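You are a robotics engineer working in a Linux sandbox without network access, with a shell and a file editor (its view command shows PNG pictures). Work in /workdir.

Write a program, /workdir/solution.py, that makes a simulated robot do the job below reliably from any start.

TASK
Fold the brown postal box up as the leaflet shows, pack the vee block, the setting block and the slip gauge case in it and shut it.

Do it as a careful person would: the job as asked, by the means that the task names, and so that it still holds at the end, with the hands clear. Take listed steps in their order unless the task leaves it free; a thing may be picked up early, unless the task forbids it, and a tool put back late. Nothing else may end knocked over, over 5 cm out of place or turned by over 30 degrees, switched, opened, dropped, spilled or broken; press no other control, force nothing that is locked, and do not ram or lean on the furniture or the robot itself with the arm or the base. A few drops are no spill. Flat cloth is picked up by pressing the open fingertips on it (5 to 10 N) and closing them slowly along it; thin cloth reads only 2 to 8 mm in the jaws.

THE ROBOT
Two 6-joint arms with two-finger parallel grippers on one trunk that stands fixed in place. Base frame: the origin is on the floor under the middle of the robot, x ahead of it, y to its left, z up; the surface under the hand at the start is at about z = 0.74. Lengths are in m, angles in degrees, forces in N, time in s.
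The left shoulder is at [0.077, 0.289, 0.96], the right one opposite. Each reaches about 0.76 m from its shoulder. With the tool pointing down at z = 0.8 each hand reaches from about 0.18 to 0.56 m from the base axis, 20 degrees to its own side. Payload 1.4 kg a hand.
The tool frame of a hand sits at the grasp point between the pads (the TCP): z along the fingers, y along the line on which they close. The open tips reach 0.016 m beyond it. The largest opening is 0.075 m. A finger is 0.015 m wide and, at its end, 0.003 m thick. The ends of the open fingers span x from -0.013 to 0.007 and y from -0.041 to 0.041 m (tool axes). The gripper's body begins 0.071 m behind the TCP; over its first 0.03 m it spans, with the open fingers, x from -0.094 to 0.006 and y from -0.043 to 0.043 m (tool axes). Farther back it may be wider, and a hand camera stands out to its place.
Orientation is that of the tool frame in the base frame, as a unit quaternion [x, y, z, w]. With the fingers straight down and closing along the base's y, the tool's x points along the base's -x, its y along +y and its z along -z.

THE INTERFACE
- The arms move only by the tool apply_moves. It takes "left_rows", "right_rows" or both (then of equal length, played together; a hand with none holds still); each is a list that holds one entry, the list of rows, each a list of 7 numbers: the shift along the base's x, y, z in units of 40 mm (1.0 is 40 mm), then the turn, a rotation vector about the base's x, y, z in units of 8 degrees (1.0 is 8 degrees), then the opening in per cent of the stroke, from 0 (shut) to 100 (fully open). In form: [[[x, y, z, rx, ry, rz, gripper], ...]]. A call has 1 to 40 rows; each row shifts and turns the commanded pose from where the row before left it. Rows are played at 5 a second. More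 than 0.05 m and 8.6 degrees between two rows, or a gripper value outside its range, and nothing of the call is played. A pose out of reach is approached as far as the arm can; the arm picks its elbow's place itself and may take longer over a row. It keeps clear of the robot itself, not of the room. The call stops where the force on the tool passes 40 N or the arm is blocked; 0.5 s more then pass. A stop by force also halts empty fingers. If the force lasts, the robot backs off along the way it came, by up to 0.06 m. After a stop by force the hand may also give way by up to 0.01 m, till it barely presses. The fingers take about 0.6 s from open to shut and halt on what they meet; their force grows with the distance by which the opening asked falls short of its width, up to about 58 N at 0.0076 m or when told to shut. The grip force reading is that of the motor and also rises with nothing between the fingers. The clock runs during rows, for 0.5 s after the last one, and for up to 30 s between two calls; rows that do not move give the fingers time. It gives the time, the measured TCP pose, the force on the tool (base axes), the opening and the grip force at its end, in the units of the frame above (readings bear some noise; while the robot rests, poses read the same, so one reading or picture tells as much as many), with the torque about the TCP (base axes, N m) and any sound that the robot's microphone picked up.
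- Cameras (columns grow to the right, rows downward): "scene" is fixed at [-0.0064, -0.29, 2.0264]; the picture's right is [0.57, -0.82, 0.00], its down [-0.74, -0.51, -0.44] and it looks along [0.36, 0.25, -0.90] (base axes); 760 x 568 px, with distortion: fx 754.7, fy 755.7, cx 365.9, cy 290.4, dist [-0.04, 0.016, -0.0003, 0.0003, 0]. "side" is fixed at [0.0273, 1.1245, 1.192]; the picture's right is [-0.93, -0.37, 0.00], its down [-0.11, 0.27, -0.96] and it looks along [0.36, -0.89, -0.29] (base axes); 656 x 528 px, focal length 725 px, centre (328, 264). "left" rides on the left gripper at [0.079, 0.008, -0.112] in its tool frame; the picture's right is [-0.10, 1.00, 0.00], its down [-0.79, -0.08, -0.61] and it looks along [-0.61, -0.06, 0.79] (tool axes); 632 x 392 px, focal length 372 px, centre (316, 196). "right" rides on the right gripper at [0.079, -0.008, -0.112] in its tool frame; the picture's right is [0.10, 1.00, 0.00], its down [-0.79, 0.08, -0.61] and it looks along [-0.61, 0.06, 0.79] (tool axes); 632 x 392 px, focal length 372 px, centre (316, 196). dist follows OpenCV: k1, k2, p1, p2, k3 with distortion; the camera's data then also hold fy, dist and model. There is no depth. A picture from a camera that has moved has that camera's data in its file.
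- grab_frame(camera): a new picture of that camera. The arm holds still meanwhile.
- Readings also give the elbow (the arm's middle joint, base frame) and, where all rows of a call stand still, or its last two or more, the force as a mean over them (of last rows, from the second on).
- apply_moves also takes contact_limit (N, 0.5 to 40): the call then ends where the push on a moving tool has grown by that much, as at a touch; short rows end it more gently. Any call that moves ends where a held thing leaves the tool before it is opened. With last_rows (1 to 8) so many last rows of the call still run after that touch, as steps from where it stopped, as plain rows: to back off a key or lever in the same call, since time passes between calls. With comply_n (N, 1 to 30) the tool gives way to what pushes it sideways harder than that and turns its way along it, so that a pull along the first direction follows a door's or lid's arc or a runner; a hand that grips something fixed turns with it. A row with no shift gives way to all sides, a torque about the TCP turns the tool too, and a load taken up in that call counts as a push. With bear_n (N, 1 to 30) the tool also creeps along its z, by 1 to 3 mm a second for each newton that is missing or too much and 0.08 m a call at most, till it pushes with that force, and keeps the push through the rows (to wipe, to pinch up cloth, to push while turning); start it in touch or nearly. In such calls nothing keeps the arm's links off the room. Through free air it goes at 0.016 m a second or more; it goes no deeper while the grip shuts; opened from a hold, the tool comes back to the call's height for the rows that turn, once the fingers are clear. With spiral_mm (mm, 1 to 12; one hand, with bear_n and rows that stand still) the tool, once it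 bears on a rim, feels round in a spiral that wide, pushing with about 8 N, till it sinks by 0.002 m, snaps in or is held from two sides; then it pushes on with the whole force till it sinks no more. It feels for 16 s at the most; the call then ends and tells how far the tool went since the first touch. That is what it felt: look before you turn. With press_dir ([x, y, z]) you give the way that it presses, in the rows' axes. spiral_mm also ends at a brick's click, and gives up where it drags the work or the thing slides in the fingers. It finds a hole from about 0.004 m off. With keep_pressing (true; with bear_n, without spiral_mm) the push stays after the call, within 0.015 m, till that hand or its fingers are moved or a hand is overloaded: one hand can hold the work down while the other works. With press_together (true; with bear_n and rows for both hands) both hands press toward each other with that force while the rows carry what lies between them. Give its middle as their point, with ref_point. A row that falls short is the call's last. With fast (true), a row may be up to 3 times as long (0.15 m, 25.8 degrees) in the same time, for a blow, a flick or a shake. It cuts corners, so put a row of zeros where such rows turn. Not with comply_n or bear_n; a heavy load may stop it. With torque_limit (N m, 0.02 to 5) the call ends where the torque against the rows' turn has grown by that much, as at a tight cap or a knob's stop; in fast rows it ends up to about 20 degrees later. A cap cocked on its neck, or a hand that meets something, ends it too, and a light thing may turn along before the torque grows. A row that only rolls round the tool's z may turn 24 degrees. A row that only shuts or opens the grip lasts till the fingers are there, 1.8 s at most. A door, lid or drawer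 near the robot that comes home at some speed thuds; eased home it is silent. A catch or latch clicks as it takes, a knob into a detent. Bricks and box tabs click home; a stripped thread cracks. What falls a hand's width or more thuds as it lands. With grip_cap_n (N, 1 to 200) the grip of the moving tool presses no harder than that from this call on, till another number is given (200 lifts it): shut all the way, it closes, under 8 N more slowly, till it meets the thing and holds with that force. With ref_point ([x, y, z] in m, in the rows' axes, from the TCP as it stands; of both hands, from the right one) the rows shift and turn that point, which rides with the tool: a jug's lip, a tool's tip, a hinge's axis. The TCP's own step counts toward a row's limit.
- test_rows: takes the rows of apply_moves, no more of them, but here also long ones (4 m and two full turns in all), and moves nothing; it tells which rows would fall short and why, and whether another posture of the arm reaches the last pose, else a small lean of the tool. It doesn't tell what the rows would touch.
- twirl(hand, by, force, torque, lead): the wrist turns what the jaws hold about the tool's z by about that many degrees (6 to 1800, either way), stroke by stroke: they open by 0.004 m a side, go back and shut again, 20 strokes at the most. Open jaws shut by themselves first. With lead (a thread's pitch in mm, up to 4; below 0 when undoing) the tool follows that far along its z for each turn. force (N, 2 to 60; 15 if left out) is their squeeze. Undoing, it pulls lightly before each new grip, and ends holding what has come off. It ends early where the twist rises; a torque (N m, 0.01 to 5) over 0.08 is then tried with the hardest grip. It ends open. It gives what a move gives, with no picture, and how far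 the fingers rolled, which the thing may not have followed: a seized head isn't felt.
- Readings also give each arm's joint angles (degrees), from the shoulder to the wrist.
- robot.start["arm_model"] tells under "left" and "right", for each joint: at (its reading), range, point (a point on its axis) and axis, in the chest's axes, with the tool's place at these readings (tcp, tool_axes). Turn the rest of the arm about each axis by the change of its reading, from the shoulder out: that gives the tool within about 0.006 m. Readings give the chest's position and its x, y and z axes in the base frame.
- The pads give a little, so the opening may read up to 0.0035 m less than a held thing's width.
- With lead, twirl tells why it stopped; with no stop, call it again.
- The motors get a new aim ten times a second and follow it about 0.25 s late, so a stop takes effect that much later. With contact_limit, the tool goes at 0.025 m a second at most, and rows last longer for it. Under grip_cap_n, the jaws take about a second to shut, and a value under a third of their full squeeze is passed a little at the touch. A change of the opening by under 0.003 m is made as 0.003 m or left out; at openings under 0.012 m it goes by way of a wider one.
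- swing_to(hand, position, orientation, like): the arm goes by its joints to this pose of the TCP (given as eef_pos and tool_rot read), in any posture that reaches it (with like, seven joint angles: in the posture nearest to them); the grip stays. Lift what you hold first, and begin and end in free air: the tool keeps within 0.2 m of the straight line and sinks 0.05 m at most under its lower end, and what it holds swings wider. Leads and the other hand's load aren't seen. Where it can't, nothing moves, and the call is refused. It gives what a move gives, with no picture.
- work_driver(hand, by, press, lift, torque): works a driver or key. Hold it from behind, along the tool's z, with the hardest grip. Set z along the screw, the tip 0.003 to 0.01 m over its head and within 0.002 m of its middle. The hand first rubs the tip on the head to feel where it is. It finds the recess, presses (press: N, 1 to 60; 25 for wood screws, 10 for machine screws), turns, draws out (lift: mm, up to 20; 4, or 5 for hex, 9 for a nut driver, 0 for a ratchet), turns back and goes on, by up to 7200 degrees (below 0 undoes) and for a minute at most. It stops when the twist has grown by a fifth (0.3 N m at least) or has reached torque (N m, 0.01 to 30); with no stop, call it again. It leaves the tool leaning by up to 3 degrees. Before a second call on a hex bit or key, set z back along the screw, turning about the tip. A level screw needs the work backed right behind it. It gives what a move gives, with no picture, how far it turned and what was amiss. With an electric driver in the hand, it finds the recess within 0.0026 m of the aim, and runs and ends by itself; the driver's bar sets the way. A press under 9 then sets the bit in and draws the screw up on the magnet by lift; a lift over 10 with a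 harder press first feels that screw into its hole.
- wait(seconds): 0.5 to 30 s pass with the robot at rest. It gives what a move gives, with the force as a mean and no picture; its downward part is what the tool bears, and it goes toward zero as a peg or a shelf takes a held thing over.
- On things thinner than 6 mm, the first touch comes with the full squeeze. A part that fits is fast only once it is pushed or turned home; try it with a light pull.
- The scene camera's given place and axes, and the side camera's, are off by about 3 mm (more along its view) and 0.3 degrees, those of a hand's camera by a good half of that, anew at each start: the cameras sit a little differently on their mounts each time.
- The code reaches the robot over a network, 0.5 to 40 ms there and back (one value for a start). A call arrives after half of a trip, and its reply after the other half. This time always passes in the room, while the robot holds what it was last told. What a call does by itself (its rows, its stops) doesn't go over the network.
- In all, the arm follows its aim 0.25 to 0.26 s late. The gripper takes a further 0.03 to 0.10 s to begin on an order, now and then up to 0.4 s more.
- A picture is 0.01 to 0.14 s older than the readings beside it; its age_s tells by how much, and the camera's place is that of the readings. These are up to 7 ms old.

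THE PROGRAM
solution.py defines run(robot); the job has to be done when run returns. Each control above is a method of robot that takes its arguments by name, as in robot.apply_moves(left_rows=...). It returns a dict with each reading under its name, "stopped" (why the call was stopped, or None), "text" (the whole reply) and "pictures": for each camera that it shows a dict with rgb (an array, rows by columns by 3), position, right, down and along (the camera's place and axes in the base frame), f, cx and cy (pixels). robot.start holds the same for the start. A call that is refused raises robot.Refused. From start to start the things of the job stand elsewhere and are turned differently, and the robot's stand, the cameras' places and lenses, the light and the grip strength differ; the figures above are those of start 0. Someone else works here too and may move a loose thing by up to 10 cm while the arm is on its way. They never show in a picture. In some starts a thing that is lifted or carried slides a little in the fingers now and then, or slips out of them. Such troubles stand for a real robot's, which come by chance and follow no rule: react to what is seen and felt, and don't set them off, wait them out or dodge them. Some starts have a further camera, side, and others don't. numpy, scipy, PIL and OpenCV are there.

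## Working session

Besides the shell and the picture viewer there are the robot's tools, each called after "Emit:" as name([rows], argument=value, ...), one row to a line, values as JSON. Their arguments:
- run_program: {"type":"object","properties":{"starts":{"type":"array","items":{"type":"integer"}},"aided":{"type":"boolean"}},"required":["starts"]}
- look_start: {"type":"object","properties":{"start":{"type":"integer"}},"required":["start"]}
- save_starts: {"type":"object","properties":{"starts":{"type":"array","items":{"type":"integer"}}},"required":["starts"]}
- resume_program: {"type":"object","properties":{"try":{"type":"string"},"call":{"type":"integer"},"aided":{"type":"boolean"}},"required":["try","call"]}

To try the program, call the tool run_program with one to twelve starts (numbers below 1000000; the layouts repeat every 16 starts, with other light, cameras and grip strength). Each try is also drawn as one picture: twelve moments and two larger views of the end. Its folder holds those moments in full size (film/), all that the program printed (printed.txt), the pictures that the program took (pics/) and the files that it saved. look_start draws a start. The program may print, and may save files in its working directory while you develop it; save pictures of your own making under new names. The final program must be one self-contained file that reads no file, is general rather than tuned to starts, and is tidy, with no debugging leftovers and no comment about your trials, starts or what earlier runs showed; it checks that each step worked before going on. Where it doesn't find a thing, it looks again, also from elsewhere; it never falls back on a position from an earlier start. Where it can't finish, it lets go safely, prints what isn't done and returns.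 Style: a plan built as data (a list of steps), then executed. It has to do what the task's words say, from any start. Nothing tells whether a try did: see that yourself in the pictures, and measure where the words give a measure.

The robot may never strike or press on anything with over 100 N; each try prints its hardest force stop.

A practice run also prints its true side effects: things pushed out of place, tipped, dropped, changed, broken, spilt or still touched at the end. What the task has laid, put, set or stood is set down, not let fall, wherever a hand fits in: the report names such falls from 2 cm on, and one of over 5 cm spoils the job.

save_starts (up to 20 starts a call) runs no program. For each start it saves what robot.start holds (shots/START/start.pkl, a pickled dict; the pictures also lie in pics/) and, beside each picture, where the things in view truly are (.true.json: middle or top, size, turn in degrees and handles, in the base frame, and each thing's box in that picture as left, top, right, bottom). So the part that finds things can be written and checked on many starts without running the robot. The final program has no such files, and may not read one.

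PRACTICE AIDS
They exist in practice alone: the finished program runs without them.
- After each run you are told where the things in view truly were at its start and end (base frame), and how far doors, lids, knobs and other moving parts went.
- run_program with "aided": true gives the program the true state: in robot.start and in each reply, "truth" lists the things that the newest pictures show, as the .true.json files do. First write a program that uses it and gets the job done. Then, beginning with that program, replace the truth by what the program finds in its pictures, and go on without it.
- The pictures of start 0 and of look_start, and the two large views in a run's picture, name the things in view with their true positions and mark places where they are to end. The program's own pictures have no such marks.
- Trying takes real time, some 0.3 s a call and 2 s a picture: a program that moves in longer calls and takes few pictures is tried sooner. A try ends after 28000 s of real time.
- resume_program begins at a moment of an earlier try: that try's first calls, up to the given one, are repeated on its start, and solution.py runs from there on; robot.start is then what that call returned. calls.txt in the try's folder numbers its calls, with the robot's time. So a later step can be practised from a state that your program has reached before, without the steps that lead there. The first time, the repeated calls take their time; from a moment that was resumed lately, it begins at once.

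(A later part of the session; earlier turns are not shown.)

```bash
cd /workdir && cat dev/finding.py dev/motion.py
```

```text
from shape import *

CELL = 0.004
GROUND = np.stack(np.meshgrid(np.arange(0, 1.1, CELL), np.arange(-0.7, 0.8, CELL), [TABLE_Z]), -1)[:, :, 0]
PATCH = np.stack(np.meshgrid(*[np.arange(-78, 79) * CELL] * 2), -1)


def from_above(views, layer):
    """What the views show of a layer on the table's plane, as a map; zero where nothing is seen."""
    total, weight = 0, 0.01
    for view in views:
        pixels = view.project(GROUND).astype(np.float32)
        seen = cv2.remap(view.clear, pixels, None, cv2.INTER_LINEAR) * ((GROUND - view.t) @ view.R[:, 2] > 0.05)
        seen *= (np.linalg.norm(GROUND - view.t, axis=-1) < 0.7) if view.name in HANDS else 8
        total = total + seen * cv2.remap(layer(view).astype(np.float32), pixels, None, cv2.INTER_LINEAR)
        weight = weight + seen
    return total / weight


def matches(ground, pattern):
    """For each turn, how well and at which (x, y, yaw) a pattern over PATCH best fits a map; the best first."""
    found = []
    for yaw in range(-180, 180, 4):
        turn = cv2.getRotationMatrix2D((len(PATCH) // 2,) * 2, -yaw, 1)
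        fit = cv2.filter2D(ground, -1, cv2.warpAffine(pattern.astype(np.float32), turn, pattern.shape),
                           borderType=cv2.BORDER_CONSTANT)
        found.append((fit.max() / np.abs(pattern).sum(), *GROUND.reshape(-1, 3)[fit.argmax(), :2], rad(yaw)))
    return np.array(sorted(found, reverse=True))


def find_table(views):
    """The outline of the table's top."""
    green = cv2.morphologyEx(np.uint8(from_above(views, lambda view: view.table) > 0.5), cv2.MORPH_OPEN, np.ones((7, 7)))
    if green.sum() < 5000:
        raise Trouble('the table is not in sight')
    hull = cv2.convexHull(GROUND[green > 0][:, :2].astype(np.float32))
    return cv2.approxPolyDP(hull, CELL, True)[:, 0].astype(float)


def find_blank(views, table):
    depth = np.max([inside(hull, PATCH) for hull in HULLS], axis=0)
    pattern = np.select([depth > 0.02, depth > -0.001, depth > -0.02], [0.5, 1, -1])
    ground = from_above(views, lambda view: view.card - view.table) * (inside(table, GROUND[..., :2]) > 0)
    fit, *pose = matches(ground, pattern)[0]
    return pose if fit > 0.4 else None


def leaflet_block(x, y, yaw):
    return Rz(deg(yaw)) @ Rx(LEAFLET_LEAN), np.array([x, y, TABLE_Z]), LEAFLET


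def find_leaflet(views, table):
    """The leaflet is told by its lower edge: white behind it, the table before and beside it."""
    def paper(view):
        lighter = view.light - np.average(view.light, weights=view.table + 1e-9)
        return ramp(lighter, -0.3, 0.4) * ramp(view.warm, 0.09, 0.13) * ramp(view.warm, 0.3, 0.25) - view.table

    along, behind = np.abs(PATCH[..., 0]) - LEAFLET[1, 0], PATCH[..., 1]
    pattern = np.select([np.abs(behind) > 0.022, (along < 0) & (behind > 0), along < 0.03], [0, 1, -1])
    likely = matches(from_above(views, paper) * (inside(table, GROUND[..., :2]) > 0), pattern)[:30]
    layers = [paper(view) * view.clear for view in views]

    def cover(pose):
        return sum(view.total(layer, [block_corners(*leaflet_block(*pose))]) for view, layer in zip(views, layers))
    return leaflet_block(*max(likely, key=lambda row: row[0] * cover(row[1:]))[1:]) if likely[0, 0] > 0.3 else None


def item_marks(view, item, distance):
    """The pixels of an item's colour, with labels and holes filled in and thin fringes left out."""
    def disc(width):
        return cv2.getStructuringElement(cv2.MORPH_ELLIPSE, (max(5, int(width * view.f[0] / distance) | 1),) * 2)
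    marks = view.colours[item.colour].astype(np.float32)
    if item.colour == 'wood':
        marks = cv2.dilate(cv2.morphologyEx(marks, cv2.MORPH_CLOSE, disc(0.024)), disc(0)) * (1 - view.table)
    return cv2.morphologyEx(marks, cv2.MORPH_OPEN, disc(0.012))


def fit_item(view, item, marks, place, height):
    """The (x, y, yaw) near a place at which an item best covers the marks, and the share of it that they fill."""
    evidence, corners = (2 * marks - 1) * view.clear, item.corners()

    def cover(pose, layer=evidence, grow=1.0):
        return view.total(layer, [put(frame_at(*pose, height), corners * [grow, grow, 1])])
    _, pose = max((climb(lambda pose: cover(pose) + cover(pose, grow=0.9), [*place, yaw], [0.006, 0.006, 0.2])
                   for yaw in rad([0, 60, 120])), key=lambda top: top[0])
    area = cv2.contourArea(view.outline(put(frame_at(*pose, height), corners))) / 256 + 1
    return pose, cover(pose, marks * view.clear) / area, area


def find_items(view, names, allowed, height=0.0):
    """The items that a view shows at allowed places: name -> (how well it fits, (x, y, yaw, height))."""
    found, distance = [], 1.15 * (view.t[2] - TABLE_Z)
    for name in names:
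        item = ITEMS[name]
        marks = item_marks(view, item, distance)
        count, labels, stats, middles = cv2.connectedComponentsWithStats(np.uint8(marks * view.clear > 0.5))
        for i in range(1, count):
            place, size = view.on_table(middles[i], height + 0.011)[0], stats[i, cv2.CC_STAT_AREA]
            usual = cv2.contourArea(view.outline(put(frame_at(*place, 0), item.corners()))) / 256
            if not (0.4 * usual < size < 2.6 * usual and allowed(place)):
                continue
            pose, share, area = fit_item(view, item, marks, place, height)
            blob = labels == i
            ring = (cv2.dilate(np.uint8(blob), np.ones((13, 13))) > 0) & ~blob
            lighter = np.median(view.light[blob]) - np.median(view.light[ring])
            fit = min(share, 1) - 0.5 * max(size / area - share, 0) + 0.3 * min(item.shade * (lighter - 0.1), 0)
            found.append((fit, name, np.r_[pose, height]))
    kept = {}
    for fit, name, pose in sorted(found, key=lambda entry: -entry[0]):
        if fit > 0.6 and name not in kept and all(math.dist(pose[:2], taken[:2]) > 0.03 for _, taken in kept.values()):
            kept[name] = fit, pose
    return kept
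from finding import *

LAG = rad([0.35, 1.1, 0.8, 0.7, 0.75, 0.65])
STIFFNESS = np.array([80.0, 80, 80, 10, 10, 10])
ROOMY = 16


class Key(NamedTuple):
    """A pose on a hand's way: the point between the fingertips, the tool's axes, and how to get there."""
    tip: np.ndarray
    R: np.ndarray
    opening: float
    push: np.ndarray = np.zeros(3)
    twist: np.ndarray = np.zeros(3)
    pace: float = 1.0
    pause: int = 0
    note: str = ''
    squeeze: float = 30.0

    def within(self, frame):
        R, t = frame
        return self._replace(tip=R @ self.tip + t, R=R @ self.R, push=R @ self.push, twist=R @ self.twist)

    def but(self, opening=None, back=0.0, shift=(0, 0, 0), **changes):
        """A plain key near this one; lengths in mm."""
        return Key(self.tip + (np.array(shift) - back * self.R[:, 2]) / 1000, self.R,
                   self.opening if opening is None else opening / 1000, **{'squeeze': self.squeeze, **changes})


# Where each hand waits, with its camera on the middle of the table.
LOOKOUTS = {'left': Key(np.array([0.31, 0.39, 0.96]), Rz(-72) @ Ry(-15) @ DOWN, STROKE),
            'right': Key(np.array([0.29, -0.30, 0.96]), Rz(66) @ Ry(-24) @ DOWN, STROKE)}


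def columns(keys, *fields):
    return [np.array([getattr(key, field) for key in keys]) for field in fields]


class Arm:
    def __init__(self, name, start):
        self.name = name
        self.chain = Chain(start['arm_model'][name], np.array(start['chest position']))
        self.read(start)
        self.forget()

    def read(self, reply):
        coarse = rad(np.array(reply[self.name + '_joint angles'])[self.chain.used])
        p, R, points, axes = self.chain.forward(coarse)
        J = np.cross(axes, p - points).T
        miss = np.array(reply[self.name + '_eef_pos']) - p
        self.q = coarse + J.T @ np.linalg.solve(J @ J.T + 0.01 * np.eye(3), miss)
        self.opening = reply[self.name + '_gripper_width']

    def forget(self):
        """Take the measured pose for the commanded one."""
        self.goal, self.command, self.grip = self.q, self.chain.forward(self.q)[:2], self.opening
        self.lag, self.key = np.zeros(6), None

    def realign(self):
        """In free air, a hand far off its goal shows that the robot's command has been shifted. True if so."""
        (p, R), (wanted_p, wanted_R) = self.chain.forward(self.q)[:2], self.chain.forward(self.goal)[:2]
        if math.dist(p, wanted_p) < 0.006 and np.linalg.norm(unspin(R @ wanted_R.T)) < rad(2):
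            return False
        self.command = (self.command[0] + p - wanted_p, R @ wanted_R.T @ self.command[1])
        return True

    def friction(self, q):
        p, R, points, axes = self.chain.forward(q)
        masses = np.vstack([points[2:], p + R @ [-0.04, 0, -0.09]]) - points[1]
        load = [12.5, 7.25, 2.25, 4, 6] @ np.cross(masses, UP) @ axes[1]
        return LAG * [1, 0.55 + abs(load) / 14, 1, 1, 1, 1]

    def row(self, q, opening, longest):
        """The row that brings the joints to q in spite of their friction."""
        self.lag = np.clip(self.lag + (q - self.goal) / rad(0.2), -1, 1) if (q != self.goal).any() else self.lag
        p, R = self.chain.forward(np.clip(q + self.lag * self.friction(q), *(self.chain.limits + [0.02, -0.02]).T))[:2]
        shift, turn = p - self.command[0], deg(unspin(R @ self.command[1].T))
        shift *= min(1, longest * 0.049 / (np.linalg.norm(shift) + 1e-12))
        turn *= min(1, longest * 8.5 / (np.linalg.norm(turn) + 1e-12))
        self.goal, self.grip = q, opening
        self.command = (self.command[0] + shift, spin(rad(turn)) @ self.command[1])
        return [*(shift / 0.04).tolist(), *(turn / 8).tolist(), float(np.clip(opening / STROKE * 100, 0, 100))]


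class Body:
    """Moves the arms to true poses, allowing for the errors of their readings and the softness of their joints."""

    def __init__(self, robot):
        self.robot = robot
        self.arms = {hand: Arm(hand, robot.start) for hand in HANDS}
        self.world = World({hand: arm.chain for hand, arm in self.arms.items()})
        self.casts, self.blocks, self.table = {}, {}, None
        self.reply, self.laden, self.heard, self.offset = robot.start, None, '', np.zeros(3)

    def take(self, reply):
        self.reply = reply
        self.heard += ' '.join(re.findall(r'heard:.*', reply['text']))
        for arm in self.arms.values():
            arm.read(reply)

    def view(self, camera, reply=None):
        reply, arm = reply or self.robot.grab_frame(camera=camera), self.arms.get(camera)
        view = View(camera, reply['pictures'][camera], arm and arm.q, self.casts.get(camera))
        self.casts[camera] = view.cast
        self.world.aim(view)
        view.hide(block_corners(np.eye(3), 0, CHEST))
        for hand in HANDS:
            for solid in arm_solids(self.balls(hand), 0.002 if hand == camera else 0.012):
                view.hide(solid)
        return view

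    def key_at(self, hand, q):
        p, R = self.world.arm(hand, q)[:2]
        return Key(p + TIP * R[:, 2], R, self.arms[hand].grip)

    def measured(self, hand):
        return self.key_at(hand, self.arms[hand].q)

    def wanted(self, hand):
        return self.arms[hand].key or self.key_at(hand, self.arms[hand].goal)

    def readings(self, hand, tip, R):
        """The joint readings at true poses, and how far each lies beyond the arm's length."""
        turn, shift = self.world.foot(hand)
        q, over = self.arms[hand].chain.inverse((tip - TIP * R[..., 2] - shift) @ turn, turn.T @ R)
        return q - self.world.joint_error(hand), over

    def solve(self, hand, tip, R, push=None, twist=None):
        """Joint angles to ask for, and by how many degrees they keep within their ranges."""
        chain = self.arms[hand].chain
        asked, over = self.readings(hand, tip, R)
        if push is not None:
            points, axes = self.world.arm(hand, asked)[2:]
            moments = np.cross(tip[..., None, :] - points, push[..., None, :]) + twist[..., None, :]
            asked = asked + (moments * axes).sum(-1) / STIFFNESS
        margin = deg(np.minimum(asked - chain.limits[:, 0], chain.limits[:, 1] - asked)) - [0, 0, 18, 0, 0, 0]
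        return asked, np.where(over > 1e-5, -20 - 1000 * over, margin.min(-1) - 2)

    def joints(self, hand, keys):
        return self.solve(hand, *columns(keys, 'tip', 'R', 'push', 'twist'))

    def balls(self, hand, q=None, opening=None):
        arm = self.arms[hand]
        q, opening = (arm.q, arm.opening) if q is None else (q, opening)
        return arm_balls(arm.chain, self.world.arm(hand, q), opening)

    def told_balls(self, hand, q, opening):
        """The arm as the robot's own guard against collisions sees it."""
        chain = self.arms[hand].chain
        return arm_balls(chain, chain.forward(q), opening)

    def claim(self, hand):
        """The room that an arm takes now."""
        return np.stack([self.balls(hand), self.told_balls(hand, self.arms[hand].goal, self.arms[hand].grip)])

    def gaps(self, hand, asked, opening, partner=None, centres=None, box=None, touch=None):
        """Room to spare, in mm, for each row of joint angles. The fingers may meet the panels in `touch`."""
        told = self.told_balls(hand, asked, opening)
        centres = self.balls(hand, asked, opening) if centres is None else centres
        column = self.arms[hand].chain.foot + [[0, 0, 0.8], [0, 0, 1.0]]
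        (Rb, tb), placed = box or (self.world.box(), fold(self.world.angles()))
        far = BALL_DEPTH > (0 if touch is None else 0.05)
        apart, radii = centres[:, far], RADII[far]
        gaps = {'table': apart[..., 2] - radii - TABLE_Z + 0.002,
                'box': panel_gaps(placed, (apart - tb) @ Rb) - radii + 0.004,
                'chest': np.minimum(block_gaps(CHEST, told) - 0.021, block_gaps(CHEST, centres) - 0.005) - RADII,
                'shoulder': (block_gaps(column, told) - RADII)[:, :HAND_COUNT] - 0.075,
                'upper arm': np.linalg.norm(told[:, HAND_COUNT - 1, None] - told[:, -2:], axis=-1) - 0.085}
        if touch is not None:
            near = ~far & (BALL_DEPTH > 0.005)
            others = [name for name in NAMES if name not in touch]
            gaps['fingers'] = 3 * (panel_gaps(placed, (centres[:, near] - tb) @ Rb, others) - RADII[near])
            low = centres[..., 2] < TABLE_Z + 0.008
            gaps['edge'] = np.where(low, inside(self.table, centres[..., :2]) - 0.004, 1)
        for name, (R, t, bounds) in self.blocks.items():
            gap = block_gaps(bounds, (centres - t) @ R) - RADII
            gaps[name] = gap - 0.012 if name == 'leaflet' else 2 * gap
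        if partner is not None:
            gaps['other arm'] = arm_gaps(centres, told, partner)[:, None]
        return {name: 1000 * gap.min(-1) for name, gap in gaps.items()}

    def play(self, hand, way, **options):
        """Play rows of (joint angles, opening)."""
        arm = self.arms[hand]
        while way:
            rows = [arm.row(*step, 3 if 'fast' in options else 1) for step in way[:40]]
            self.take(self.robot.apply_moves(**{hand + '_rows': [rows]}, **options))
            stopped = self.reply['stopped'] or ('a hand fell short' if 'out of reach' in self.reply['text'] else '')
            if stopped:
                arm.forget()
                if self.laden or 'left the tool' not in stopped:
                    raise Trouble(stopped)
            row = re.search(r'row (\d+)', stopped)
            way = way[max(1, int(row[1])) if row else 40:]

    def follow(self, hand, keys):
        """Go through keys on straight lines."""
        rows = [self.wanted(hand)]
        for b in keys:
            a = rows[-1]
            turn = unspin(b.R @ a.R.T)
            count = math.ceil(max(math.dist(a.tip, b.tip) / 0.012, deg(np.linalg.norm(turn)) / 5.5,
                                  math.dist(a.push, b.push) / 3, 0.01) / b.pace)
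            rows += [Key(a.tip + s * (b.tip - a.tip), spin(s * turn) @ a.R, *(x + s * (y - x) for x, y in zip(a[2:5], b[2:5])))
                     for s in np.arange(1, count) / count] + [b] * (1 + b.pause)
        q, margin = self.joints(hand, rows[1:])
        if margin.min() < -2:
            raise Trouble(f'out of reach of the {hand} hand')
        self.play(hand, [(angles, key.opening) for angles, key in zip(q, rows[1:])], grip_cap_n=keys[-1].squeeze)
        self.arms[hand].key = keys[-1]

    def settle(self, hand):
        """Nudge the joints that friction holds off their goals."""
        arm = self.arms[hand]
        for _ in range(2):
            if np.linalg.norm(self.measured(hand).tip - self.key_at(hand, arm.goal).tip) < 0.0015:
                break
            miss = arm.goal - arm.q
            grow = np.where(miss * arm.lag > 0, np.minimum(np.abs(miss) / arm.friction(arm.q), 1), 0)
            arm.lag = np.where(np.abs(miss) > rad(0.12), np.sign(miss) * (1 + grow), 0)
            self.play(hand, [(arm.goal, arm.grip)] * 2)

    def trim(self, hand):
        """Make up for the sag under a load."""
        goal, shift = self.wanted(hand), np.zeros(3)
        for _ in range(3):
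            miss = goal.tip - self.offset - self.measured(hand).tip
            if np.linalg.norm(miss) < 0.003:
                break
            shift += 0.8 * miss
            self.follow(hand, [goal._replace(tip=goal.tip + shift, pause=1)])
        self.offset = self.offset + shift

    def feel(self, hand):
        """Take over where the edge that a finger pushes on has turned out to be."""
        way = unit(self.wanted(hand).push * [1, 1, 0])
        self.offset = way * np.clip((self.measured(hand).tip - self.wanted(hand).tip) @ way, -0.008, 0.008)

    def pinched(self, hand):
        if not 0.0007 < self.arms[hand].opening < 0.012:
            raise Trouble('the fingers did not close on the card')

    def gripped(self, hand):
        if not 0.034 < self.arms[hand].opening < 0.049:
            raise Trouble('the fingers did not close on the item')
        self.laden = hand

    def set_down(self, hand):
        self.gripped(hand)
        self.laden = None

    def perform(self, hand, keys):
        """Go through keys given in the box's frame, and at each note do what it names."""
        part, self.offset = [], np.zeros(3)
        for key, after in zip(keys, [*keys[1:], None]):
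            R, t = self.world.box()
            part.append(key.within((R, t + self.offset)))
            if key.note or after is None or after.squeeze != key.squeeze:
                self.follow(hand, part)
                part = []
            if key.note:
                getattr(self, key.note)(hand)

    def route(self, hand, key):
        """Joint angles at the corners of a free way to the key."""
        arm, partner = self.arms[hand], self.claim(other(hand))
        here, box = self.key_at(hand, arm.goal), (self.world.box(), fold(self.world.angles()))
        opening = max(arm.grip, key.opening)

        def room(q, opening=opening):
            return np.min(list(self.gaps(hand, q, opening, partner, box=box).values()), axis=0)

        side = 1 if hand == 'left' else -1
        vias = [k.but(back=back, shift=shift) for k in (here, key)
                for back, shift in ((40, (0, 0, 20)), (0, (0, 0, 70)), (0, (-30, 0, 150)), (0, (0, 90 * side, 60)))]
        q, margin = self.joints(hand, [key, *vias, LOOKOUTS[hand]])
        if margin[0] < -1:
            raise Trouble(f'out of reach of the {hand} hand')
        nodes = np.vstack([arm.goal, q[margin >= -1]])
        chance = np.random.default_rng(0)
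        pairs = chance.integers(len(nodes), size=(40, 2))
        nodes = np.vstack([nodes, np.clip(nodes[pairs].mean(1) + chance.normal(0, 0.3, (40, 6)),
                                          *(arm.chain.limits + [0.1, -0.1]).T)])
        ends = room(nodes)
        keep = (ends > ROOMY) | (np.arange(len(nodes)) < 2)
        nodes, ends = nodes[keep], np.minimum(ends[keep] - 2, ROOMY)
        lengths = cdist(nodes, nodes, 'seuclidean', V=[0.3, 0.3, 0.3, 1, 1, 2]) + 0.3
        while True:
            total, before = dijkstra(lengths, indices=1, return_predecessors=True)
            if np.isinf(total[0]):
                raise Trouble(f'no free way for the {hand} hand')
            chain = [0]
            while chain[-1] != 1:
                chain.append(before[chain[-1]])
            for a, b in zip(chain, chain[1:]):
                s = np.linspace(0, 1, 5 + int(lengths[a, b] * 9))
                need = np.minimum(np.minimum(ends[a] + 25 * s, ends[b] + 25 * (1 - s)), ROOMY)
                if (room(nodes[a] + s[:, None] * (nodes[b] - nodes[a])) < need).any():
                    lengths[a, b] = lengths[b, a] = 0
                    break
            else:
                return nodes[chain]

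    def travel(self, hand, key):
        """Go to a key through free air."""
        self.world.reset(self.world.at[hand + ' slack'], 0, SLACK)
        corners, rows = self.route(hand, key), []
        for a, b in zip(corners, corners[1:]):
            p, R = self.arms[hand].chain.forward(np.linspace(a, b, 11))[:2]
            turns = deg(np.linalg.norm(unspin(R[1:] @ R[:-1].transpose(0, 2, 1)), axis=1))
            count = math.ceil(10 * max(np.linalg.norm(np.diff(p, axis=0), axis=1).max() / 0.05, turns.max() / 13)) + 1
            rows += [a + s * (b - a) for s in np.minimum((np.arange(count) + 0.5) / (count - 1 + 1e-9), 1)]
        self.play(hand, [(q, key.opening) for q in rows + rows[-1:]], fast=True)
        if self.arms[hand].realign():
            self.play(hand, [(rows[-1], key.opening)] * 2)
        self.arms[hand].key = key

    def park(self, hand):
        if self.arms[hand].key is not LOOKOUTS[hand]:
            self.travel(hand, LOOKOUTS[hand])

    def rate(self, hand, options, box, touch, partner=None):
        """The room, in mm or degrees, that a hand has in each way of doing a thing, and the room that it takes."""
        (Rb, tb), count = box[0], len(options)
        tip, R, opening, push, twist = (np.array([[key[i] for key in keys] for _, keys in options]) for i in range(5))
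        tip, R = tip @ Rb.T + tb, Rb @ R
        asked, margin = self.solve(hand, tip, R, push @ Rb.T, twist @ Rb.T)
        room = np.where(np.abs(np.diff(asked[..., 5], axis=1)).max(1, initial=0) < 2.6, margin.min(1), -90)
        claims, self.why = [None] * count, ['joints'] * count
        for i in np.flatnonzero(room > 0):
            centres = self.balls(hand, self.readings(hand, tip[i], R[i])[0], opening[i])
            gaps = {'joints': room[i], **self.gaps(hand, asked[i], opening[i], partner, centres, box, touch)}
            self.why[i] = min(gaps, key=lambda name: gaps[name].min())
            room[i] = gaps[self.why[i]].min()
            claims[i] = np.concatenate([centres, self.told_balls(hand, asked[i], opening[i])])
        return room, claims

    def choose(self, options, holds=None, hands=HANDS, frame=None, angles=None, touch=NAMES):
        """The best of several (cost, keys in the box's frame) ways to do one thing, and to hold the box meanwhile."""
        box = (frame or self.world.box(), fold({**self.world.angles(), **(angles or {})}))
        best = Choice(-np.inf, -np.inf, None, None, None)
        for hand in hands:
            idle = other(hand)
            q = self.joints(idle, [LOOKOUTS[idle]])[0][0]
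            waiting = None if holds else np.stack([self.balls(idle, q, STROKE), self.told_balls(idle, q, STROKE)])
            room, claims = self.rate(hand, options, box, touch, waiting)
            worth, why = merit(room, [cost for cost, _ in options]), self.why
            order = np.argsort(-worth)
            if not holds or worth.max() <= 0:
                best = max(best, Choice(worth.max(), room[order[0]], hand, order[0], None, why[order[0]]))
                continue
            own, taken = self.rate(idle, holds, box, ())
            free = np.flatnonzero(own > 0)
            held = np.array([[half[-1] for half in np.split(taken[k], 2)] for k in free])
            for i in order[:40 * bool(len(free))]:
                if worth[i] <= max(best.merit, 0):
                    break
                left = np.minimum(np.minimum(own[free], room[i]), 1000 * arm_gaps(held[:, 0], held[:, 1], claims[i]))
                both = merit(left, [options[i][0] + holds[k][0] for k in free])
                k = both.argmax()
                if both[k] > best.merit:
                    best = Choice(both[k], left[k], hand, i, holds[free[k]][1], f'{why[i]} {room[i]:.0f}')
        return best


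class Choice(NamedTuple):
    merit: float
    room: float
    hand: str
    index: int
    hold: list
    why: str = ''


def arm_gaps(centres, told, partner):
    """The room between rows of one arm's postures and all that the other claims, truly and to the robot's guard."""
    gaps = []
    for mine, theirs, spare in zip((centres, told), np.split(partner, 2), (0.008, 0.018)):
        between = cdist(mine[:, COARSE].reshape(-1, 3), theirs[:, COARSE].reshape(-1, 3))
        between = (between - np.tile(RADII[COARSE], len(theirs))).min(1).reshape(len(mine), -1)
        gaps.append((between - RADII[COARSE]).min(1) - spare)
    return np.minimum(*gaps)


def merit(room, cost):
    """Above zero where there is room at all."""
    return np.where(room > 0, 100 + np.minimum(room, ROOMY) - cost, room)
```

```bash
cd /workdir && cat dev/moves.py
```

```text
from motion import *


def hand_axes(fingers, camera_side):
    z = unit(fingers)
    x = unit(np.array(camera_side, float) - z * (z @ camera_side))
    return np.c_[x, cross_matrix(z) @ x, z]


def pose(tip, R, opening, finger=0, **how):
    """A key from lengths in mm; with `finger` (+1 or -1 along the tool's y) the place is that finger's tip."""
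    return Key((np.array(tip, float) - R[:, 1] * finger * opening / 2) / 1000, R, opening / 1000, **how)


def on_panel(name, angles, out, along=0.0, above=0.0):
    """A point (mm) given from the middle of a panel's crease, and the panel's axes: out, along, above."""
    middle, way = HINGES[name]
    R, t = panel_frame(name, angles)
    axes = R @ np.c_[cross_matrix(UP) @ way, way, UP]
    return (R @ middle + t) * 1000 + axes @ [out, along, above], axes


def pinch(name, angles, out, along, slant, camera, opening, above=0.0, roll=0.0, **how):
    """The fingers on both faces of a panel, pointing at its crease but for the slant."""
    tip, axes = on_panel(name, angles, out, along, above)
    c, s = math.cos(rad(slant)), math.sin(rad(slant))
    R = about(axes[:, 1], roll) @ hand_axes(axes @ [-c, s, 0], axes @ [s, c, 0] * camera)
    return pose(tip, R, opening, **how)


def variants(way, **choices):
    return [way(**dict(zip(choices, values))) for values in product(*choices.values())]


def pins(us, vs, best, force):
    """Press the blank onto the table with the shut fingers, near the line along which it will be pushed."""
    def way(spot, lean, yaw):
        down = pose((*spot, 3), spin(rad([*lean, 0])) @ Rz(yaw) @ DOWN, 0, push=-force * UP)
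        return 0.2 * np.hypot(*lean) + 0.08 * math.dist(spot, best), [down.but(shift=(0, 0, 50)), down.but(shift=(0, 0, 4)), down]
    return variants(way, spot=product(us, vs), lean=product((-22, 0, 22), repeat=2), yaw=range(0, 360, 45))


def flicks(name, length, places, force, stages):
    """Push on the edge of a flat panel, towards its crease, and carry it up by friction through stages of
    (angles, distance from the crease, force)."""
    out, along = on_panel(name, {}, 0)[1].T[:2]

    def way(place, tilt, camera, lean):
        R = about(out, tilt) @ about(np.cross(UP, out), lean) @ hand_axes(-UP, camera * along)

        def at(angles, s, inward, down=-1.0, above=-1.5, **how):
            return pose(on_panel(name, angles, s, place, above)[0], R, 60, np.sign(R[:, 1] @ out), push=-inward * out - down * UP, **how)
        near, last = at({}, length + 8, 0, 2, pace=0.5), at(*stages[-1], pause=4)
        clear = at(*stages[-3][:2], 0, 0, -22)
        return 0.3 * abs(tilt) + 0.3 * lean + 0.05 * abs(place), [
            near.but(shift=45 * UP), near.but(shift=8 * UP, note='settle'), near, at({}, length, force, 3, pace=0.6, pause=2),
            at({}, length, 3, 9, pause=2), at({}, length, force, 3, note='feel'), at({}, length, force, 0),
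            *[at(*stage, pace=0.6) for stage in stages[:-1]], last, clear, clear.but(shift=35 * UP)]
    return variants(way, place=places, tilt=(-24, -12, 0, 12, 24), camera=(-1, 1), lean=(8, 16))


def lifts(ear):
    length, place = 49 if 'front' in ear else 47.2, -4 * np.sign(HINGES[ear][0][0] * HINGES[ear][1][0])
    return flicks(ear, length, [place], 5.5, [({ear: a}, length - inset, force) for a, inset, force in (
        (13, 0, 5.5), (26, 0, 5.5), (42, 1, 4), (60, 5, 2.5), (80, 11, 1.8), (112, 13, 1.4))])


def wall(front, top, inner):
    return {'front': front, 'top': top, 'inner': inner}


def raises():
    return flicks('inner', 35.6, (-12, 0, 12), 7, [(wall(front, bend, bend), out, force) for front, bend, out, force in (
        (8, 4, 35.6, 7), (18, 9, 35.6, 5.5), (35, 10, 35.6, 4.5), (52, 10, 33, 3.5), (72, 10, 28, 3.5), (90, 10, 22, 3.5))])


def ajar(angle):
    """The back and the lid when the lid has come up that far from flat."""
    back = min(0.58 * angle, 90)
    return {'back': back, 'lid': angle - back}


def hoists():
    return flicks('flap', 30.2, (-40, 0, 40), 4.5, [({'back': back, 'lid': lid}, out, force) for back, lid, out, force in (
        (2, 10, 30, 4.5), (8, 16, 30, 4), (16, 23, 29, 3), (26, 28, 26, 2), (36, 34, 20, 1.5), (50, 42, 15, 1.3), (70, 48, 12, 1.3))])


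def hauls(ear, angles):
    """Stand a side up by its lifted ear, and turn the ear back so that it won't prop the side."""
    side = PANELS[ear][0]
    outward = np.sign(HINGES[ear][0][0] * HINGES[ear][1][0])
    first, (hinge, axis) = angles[side], HINGES[side]

    def way(start, end, camera, bend):
        def at(a, e, slant, torque=0.0, g=0, above=0, **how):
            key = pinch(ear, {ear: e, side: a}, 24, 5 * outward, -slant * outward, camera, g, above, **how)
            swing = np.cross(axis, key.tip - hinge)
            return key._replace(tip=key.tip + 0.008 * key.R[:, 2], push=torque * swing / (swing @ swing))
        wide, last = at(first, bend, start, 0, 50, -10), at(65, -5, end, 0, 36, pause=1)
        return 0.08 * abs(start - 30) + 0.08 * abs(end - 60) + 0.1 * abs(bend - 65), [
            wide.but(back=45), wide, at(first, bend, start, 0, 24, pace=0.4), at(first, bend, start, pause=2, note='pinched'),
            at(first + 30, bend - 5, (2 * start + end) / 3, 0.16), at(first / 2 + 60, bend - 20, (start + 2 * end) / 3, 0.16),
            at(88, 10, end, 0.12), at(105, -50, end, 0.12, pause=3), at(65, -5, end), last, last.but(back=45)]
    return variants(way, start=(-10, 10, 30), end=(60, 75, 90, 105), camera=(-1, 1), bend=(60, 75))


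def lifted(angles, by):
    """The creases when the lid has been pushed up by so many degrees."""
    back = min(angles['back'] + 0.58 * by, 90)
    return {**angles, 'back': back, 'lid': angles['back'] + angles['lid'] + by - back}


def lid_grasps(upper):
    """Slants and camera sides that keep the fingers' broad side off the lid."""
    if not upper:
        return list(product((-30, -15, 0, 15, 30), (-1, 1)))
    return [(-upper * slant, upper) for slant in (30, 45, 60, 75, 90)] + [(-upper * slant, -upper) for slant in (25, 40, 55)]


def rolls(name, angles):
    """Pinch a wing or the flap of the raised lid and roll it in."""
    now, upper = angles['back'] + angles['lid'], np.sign(HINGES[name][1][1])

    def way(along, grasp, early, lifts, top):
        at = lambda by, a, g=0, **how: pinch(name, {**lifted(angles, by), name: a}, 17, along, *grasp, g, squeeze=45, **how)
        (first, last), start, rest = lifts, angles[name] + early, 0.5 * top
        grip = at(first, start, pause=2, note='pinched')

        def behind(by, gap, opening, **how):
            tip, axes = on_panel(name, lifted(angles, by), 17, along, -gap - early / 5)
            return pose(tip, grip.R, opening, -np.sign(grip.R[:, 1] @ axes[:, 2]), **how)
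        wide, free = behind(0, 15, 60), at(max(last, 20 - now) if last < 0 else 0.6 * last, rest, 30, pause=1)._replace(R=at(last, rest).R)
        return 0.1 * early + 0.2 * (140 - top) + 0.05 * abs(first - 15), [
            wide.but(back=45), wide, behind(first, 2, 40), behind(first, 2, 16, pace=0.3), grip,
            *[at(*both) for both in np.linspace((first, start), (last, top), 5)[1:-1]],
            at(last, top, pause=4), at(last, (top + rest) / 2), at(last, rest), at(last, rest, 20), free, free.but(back=45)]
    if name == 'flap':
        return variants(way, along=(-30, 0, 30), grasp=lid_grasps(upper), early=(20, 35),
                        lifts=[(6, 8 - now), (6, 25 - now)], top=(110, 125, 140))
    return variants(way, along=[38 * upper], grasp=lid_grasps(upper), early=(15, 30, 45), lifts=[(by, by) for by in (8, 20, 35)], top=(120, 140))


def presses(spot, force, lean=15):
    """Press straight down on a place with the shut fingers."""
    def way(lean, yaw):
        down = pose(spot, spin(rad([*lean, 0])) @ Rz(yaw) @ DOWN, 0, push=-force * UP, pause=3)
        return 0.3 * np.hypot(*lean), [down.but(shift=45 * UP), down.but(shift=6 * UP, note='settle'), down.but(), down, down.but(), down.but(shift=45 * UP)]
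    return variants(way, lean=list(product((-lean, 0, lean), repeat=2)), yaw=(90, 270))


def crimps(ear, angles):
    """Sweep an ear round with one finger while the other keeps outside the side, then squeeze the two flat together."""
    hinge, axes = on_panel(ear, {PANELS[ear][0]: 90}, 0)
    out, inward = axes[:, 0], axes[:, 2]
    now = rad(angles[ear])

    def way(lean, tilt):
        R = about(out, lean) @ about(np.cross(UP, out), tilt) @ hand_axes(-UP, -out)

        def at(beyond, within, opening, push=(0, 0), **how):
            return pose(hinge - 5 * UP + beyond * out + within * inward, R, opening, np.sign(R[:, 1] @ inward),
                        push=push[0] * out + push[1] * inward, squeeze=8, **how)
        first = at(36, min(47 * math.sin(now) - 22, 0), 14)
        last = at(20, 20, 34, pause=1)
        return 0.3 * abs(lean) + 0.2 * abs(tilt), [
            first.but(back=50), first, at(36, 0, 14, (0, 1)), at(28, 16, 30, (-1, 1)), at(8, 26, 42, (-1.5, 0)),
            at(-18, 22, 36, (-1.5, -1), pace=0.7), at(-24, 12, 18, (-1, 0), pace=0.4), at(-24, 5, 0, (-1, 0), pause=5),
            at(-24, 18, 30, pace=0.5), at(0, 24, 38), last, last.but(back=50)]
    return variants(way, lean=(-12, 0, 12), tilt=(-30, -15, 0, 15, 30))


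def tucks(angles):
    """Stand the front up, roll the inner wall down over the ears, drawing it outwards meanwhile, and squeeze it home."""
    def way(tilt, camera, leaning):
        def at(front, top, inner, lean, inward, down, above=-2, **how):
            tip = on_panel('inner', wall(front, top, inner), 27, 0, above)[0]
            R = Rx(lean * leaning) @ Ry(tilt) @ hand_axes(-UP, (camera, 0, 0))
            opening = 50 if inner < 30 else tip[1] + 73 + (80 - inner) / 4
            return pose(tip, R, opening, np.sign(R[1, 1]), push=np.array([0, inward, -down]), pace=0.5, **how)
        first = at(angles['front'], angles['top'], angles['inner'], 1, 0, 0, above=-18)
        home = pose((0, -68.2, 14), Ry(tilt) @ hand_axes(-UP, (camera, 0, 0)), 0, squeeze=12)
        return 0.3 * abs(tilt) + 0.2 * (16 - leaning), [
            first.but(back=40), first, at(70, 12, 8, 1, 2, 0), at(90, 18, 10, 1, 2.5, 1), at(90, 45, 12, 1, 1.5, 4),
            at(88, 65, 14, 1, 0, 7), at(85, 80, 18, 0.8, -2.5, 9), at(85, 90, 30, 0.5, -4, 9, pause=2),
            at(87, 92, 50, 0.2, -4, 7, pause=2), at(90, 90, 70, 0, -2, 6, pause=2),
            home.but(14, pace=0.25, pause=2, squeeze=30), home.but(14, back=12, pace=0.5, squeeze=30), home.but(back=12, pause=5),
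            home.but(back=12, push=-12 * UP, pace=0.5), home.but(push=-22 * UP, pace=0.5, pause=2),
            home.but(12, push=-8 * UP), home.but(30, pause=1), home.but(30, back=55)]
    return variants(way, tilt=(-24, -12, 0, 12, 24), camera=(-1, 1), leaning=(8, 16))


def slides(angles, now, goal, handles):
    """Slide the box from one (x, y, yaw) to another by a standing side or ear."""
    frames = [relative(frame_at(*place), frame_at(*now)) for place in np.linspace(now, goal, 5)[1:]]

    def way(name, along, slant, camera, steep):
        place = along if 'side' in name else 5 * np.sign(HINGES[name][0][0] * HINGES[name][1][0])

        def at(opening, **how):
            return pinch(name, {**angles, name: min(angles[name] + steep, 90)}, 18 if 'side' in name else 24, place, slant, camera, opening, **how)
        last = at(30, pause=1).within(frames[-1])
        return 0.1 * abs(slant) + 0.1 * steep, [
            at(40).but(back=45), at(40), at(0, pause=2, note='pinched'), *[at(0).within(frame) for frame in frames],
            at(0, pause=1).within(frames[-1]), last, last.but(back=45)]
    return variants(way, name=handles, along=(-35, 0, 35), slant=range(-45, 46, 15), camera=(-1, 1), steep=(5, 20))


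def rakes(name, length, anchor, top, angles):
    """Press one finger on the card inside a standing panel, and with the other bend the panel over to `top` degrees."""
    out, along = on_panel(name, {}, 0)[1].T[:2]
    raised = [{key: s * angles[key] for key in ('back', 'lid')} for s in ((1, 0.6, 0.3, 0) if 'wing' in name else (0,))]
    hold, first = min(length - 4, 0.6 * anchor), min(anchor, 60 - length * math.cos(rad(angles[name])))

    def way(place, tilt, camera):
        def at(lean, opening, down=0, inward=0, state={}, above=1.5, anchor=anchor, **how):
            R = about(out, tilt) @ about(np.cross(UP, out), -lean) @ hand_axes(-UP, camera * along)
            tip = on_panel(name, state, -anchor, place, 1.5)[0] + (above - 1.5) * UP
            return pose(tip, R, opening, -np.sign(R[:, 1] @ out), push=-down * UP - inward * out, **how)

        def over(angle, **how):
            span = anchor + hold * np.exp(1j * rad(angle))
            return at(deg(np.angle(span)), abs(span), 12 + angle / 11, angle / 25 - 2, **how)
        near = [at(6, 75, state=state, above=7, anchor=first) for state in raised]
        clear = [at(18, 75, state=state, above=8) for state in raised[::-1]]
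        return 0.3 * abs(tilt) + 0.05 * abs(place), [
            near[0].but(shift=45 * UP), *near, near[-1].but(note='settle'), at(6, 75, above=6), at(6, 75, above=0), at(6, 75, 18),
            at(18, 0.95 * anchor + 0.5 * length, 20, 1, pace=0.6), over(95, pace=0.5), over(120, pace=0.2),
            *[over(angle, pace=0.4, pause=1) for angle in range(135, top, 15)], over(top, pause=4), over(top - 20),
            at(26, 70, 16, pace=0.3, pause=2), *clear, clear[-1].but(shift=45 * UP)]
    return variants(way, place=(-20, 0, 20), tilt=(-24, -12, 0, 12, 24), camera=(-1, 1))


def hands_over(item, start, goal, rise):
    """Take an item that lies at one frame and set it down at another, `rise` mm above the table on the way."""
    def way(camera, lean, turn):
        R = Ry(camera * lean) @ hand_axes(-UP, (camera, 0, 0))
        low = pose((8 * R[0, 2], 0, 4 + 6 * abs(R[0, 2])), R, 0, squeeze=50)
        end = (goal[0] @ Rz(turn), goal[1])
        swing, loose = unspin(end[0] @ start[0].T), min(item.size[0], item.size[1] + 3) + 7
        gate = end[1] + unit(start[1] - end[1]) * min(0.16, 0.8 * math.dist(start[1], end[1]))
        if rise > 40 and gate[1] > 0.07:
            gate = np.array([math.copysign(0.16, gate[0]), 0.07, 0])

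        def high(share, place, **how):
            return low.but(shift=rise * UP, push=item.weight * UP, **how).within((spin(share * swing) @ start[0], place * [1, 1, 0]))
        take = [low.but(75, shift=80 * UP), low.but(72, shift=28 * UP, note='settle'), low.but(loose + 16), low.but(pause=4, note='gripped')]
        leave = [low.but(push=-2 * UP, pace=0.5, pause=1, note='set_down'), low.but(loose, pause=3), low.but(loose, shift=80 * UP)]
        return 0.15 * abs(lean - 5), [
            *[key.within(start) for key in take], high(0, start[1], note='trim'), high(0.5, (start[1] + gate) / 2),
            high(1, gate, note='trim'), high(1, end[1], note='trim'), *[key.within(end) for key in leave]]
    return variants(way, camera=(-1, 1), lean=range(-20, 46, 5), turn=(0, 180))


def draws(place, height, shift, force):
    """Press on top of a thing with the shut fingers and draw it along the table."""
    pull = unit([*shift, 0]) * 0.55 * force - force * UP

    def way(heading, lean, roll):
        R = Rz(heading) @ Ry(lean) @ Rz(roll) @ DOWN
        on, there = pose((*place, height + 1), R, 0), (*shift, 0)
        return 0.1 * lean, [
            on.but(shift=60 * UP), on.but(shift=8 * UP, note='settle'), on.but(shift=-2 * UP), on.but(push=-force * UP), on.but(push=pull),
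            on.but(shift=there, push=pull, pace=0.7, pause=3), on.but(shift=there, push=-force * UP), on.but(shift=there),
            on.but(shift=there + 60 * UP)]
    return variants(way, heading=range(0, 360, 20), lean=(0, 20, 40, 55, 68), roll=range(0, 360, 90))


def shuts(angles):
    """Stand the lid up, stroke forwards low along it so that the back wall leads, draw the flap in, and press the lid home."""
    def way(camera, tilt, leaning, place):
        def at(spot, lean, push=(0, 0), opening=0, **how):
            R = Rx(-lean) @ Ry(tilt) @ hand_axes(-UP, (camera, 0, 0))
            return pose((place, *spot[-2:]), R, opening, np.sign(R[1, 1]), push=np.array([0.0, *push]), squeeze=10, **how)

        def behind(back, lid, out, share=1.0, gap=4, **how):
            return at(on_panel('lid', {'back': back, 'lid': lid}, out, 0, -gap)[0], share * leaning, **how)

        def hook(state, gap, **how):
            key = behind(state['back'], state['lid'], 135, 0.8, 1.5, **how)
            return key._replace(tip=key.tip + 0.024 * key.R[:, 2] + [0, gap / 1000, 0])
        first, now = hook(angles, 22), angles['back'] + angles['lid']
        return 0.3 * abs(tilt) + 0.2 * (40 - leaning) + 0.05 * abs(place), [
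            first.but(back=40), first, *[hook(lifted(angles, by), 0, push=(-1, 0)) for by in np.linspace(0, 80 - now, 4)],
            behind(42, 48, 105), behind(42, 50, 56), *[behind(*stage, pace=0.6) for stage in (
                (58, 48, 58), (75, 50, 64), (90, 54, 74, 0.8), (90, 66, 88, 0.6), (90, 75, 98, 0.5))],
            at((-24, 69), 22, (0, -1), 72), at((-24, 69), -16, (0, -1), 72, pause=2), at((-24, 66), -20, (0, -1), 47, pace=0.3, pause=2),
            at((-25, 62), -23, (1, -4), 35, pace=0.3, pause=3), at((-25, 57), -16, (1, -3), 34, pause=2), at((-25, 54), 12, (0, -2), 45, pause=1),
            at((-25, 44), 10, (0, -3), 45, pace=0.5, pause=2), at((-25, 60), 10, opening=45), at((0, 140), 10, opening=45)]
    return variants(way, camera=(-1, 1), tilt=(-24, -12, 0, 12, 24), leaning=(30, 40), place=(-30, 0, 30))


def gazes(target, distance, roll):
    """Point a hand's camera at a place (base frame), with the hand rolled about that far."""
    def way(pitch, yaw, extra):
        R = Rz(yaw) @ Ry(-pitch) @ Rz(roll + extra) @ DOWN
        tip = target - R @ (np.array([-0.35, 0, 0.93]) * distance + [0.079, 0, -0.112 - TIP])
        return 0.1 * (abs(pitch - 10) + abs(extra)), [Key(tip, R, STROKE)]
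    return variants(way, pitch=range(-10, 61, 10), yaw=range(-45, 46, 15), extra=(-20, 0, 20))
```

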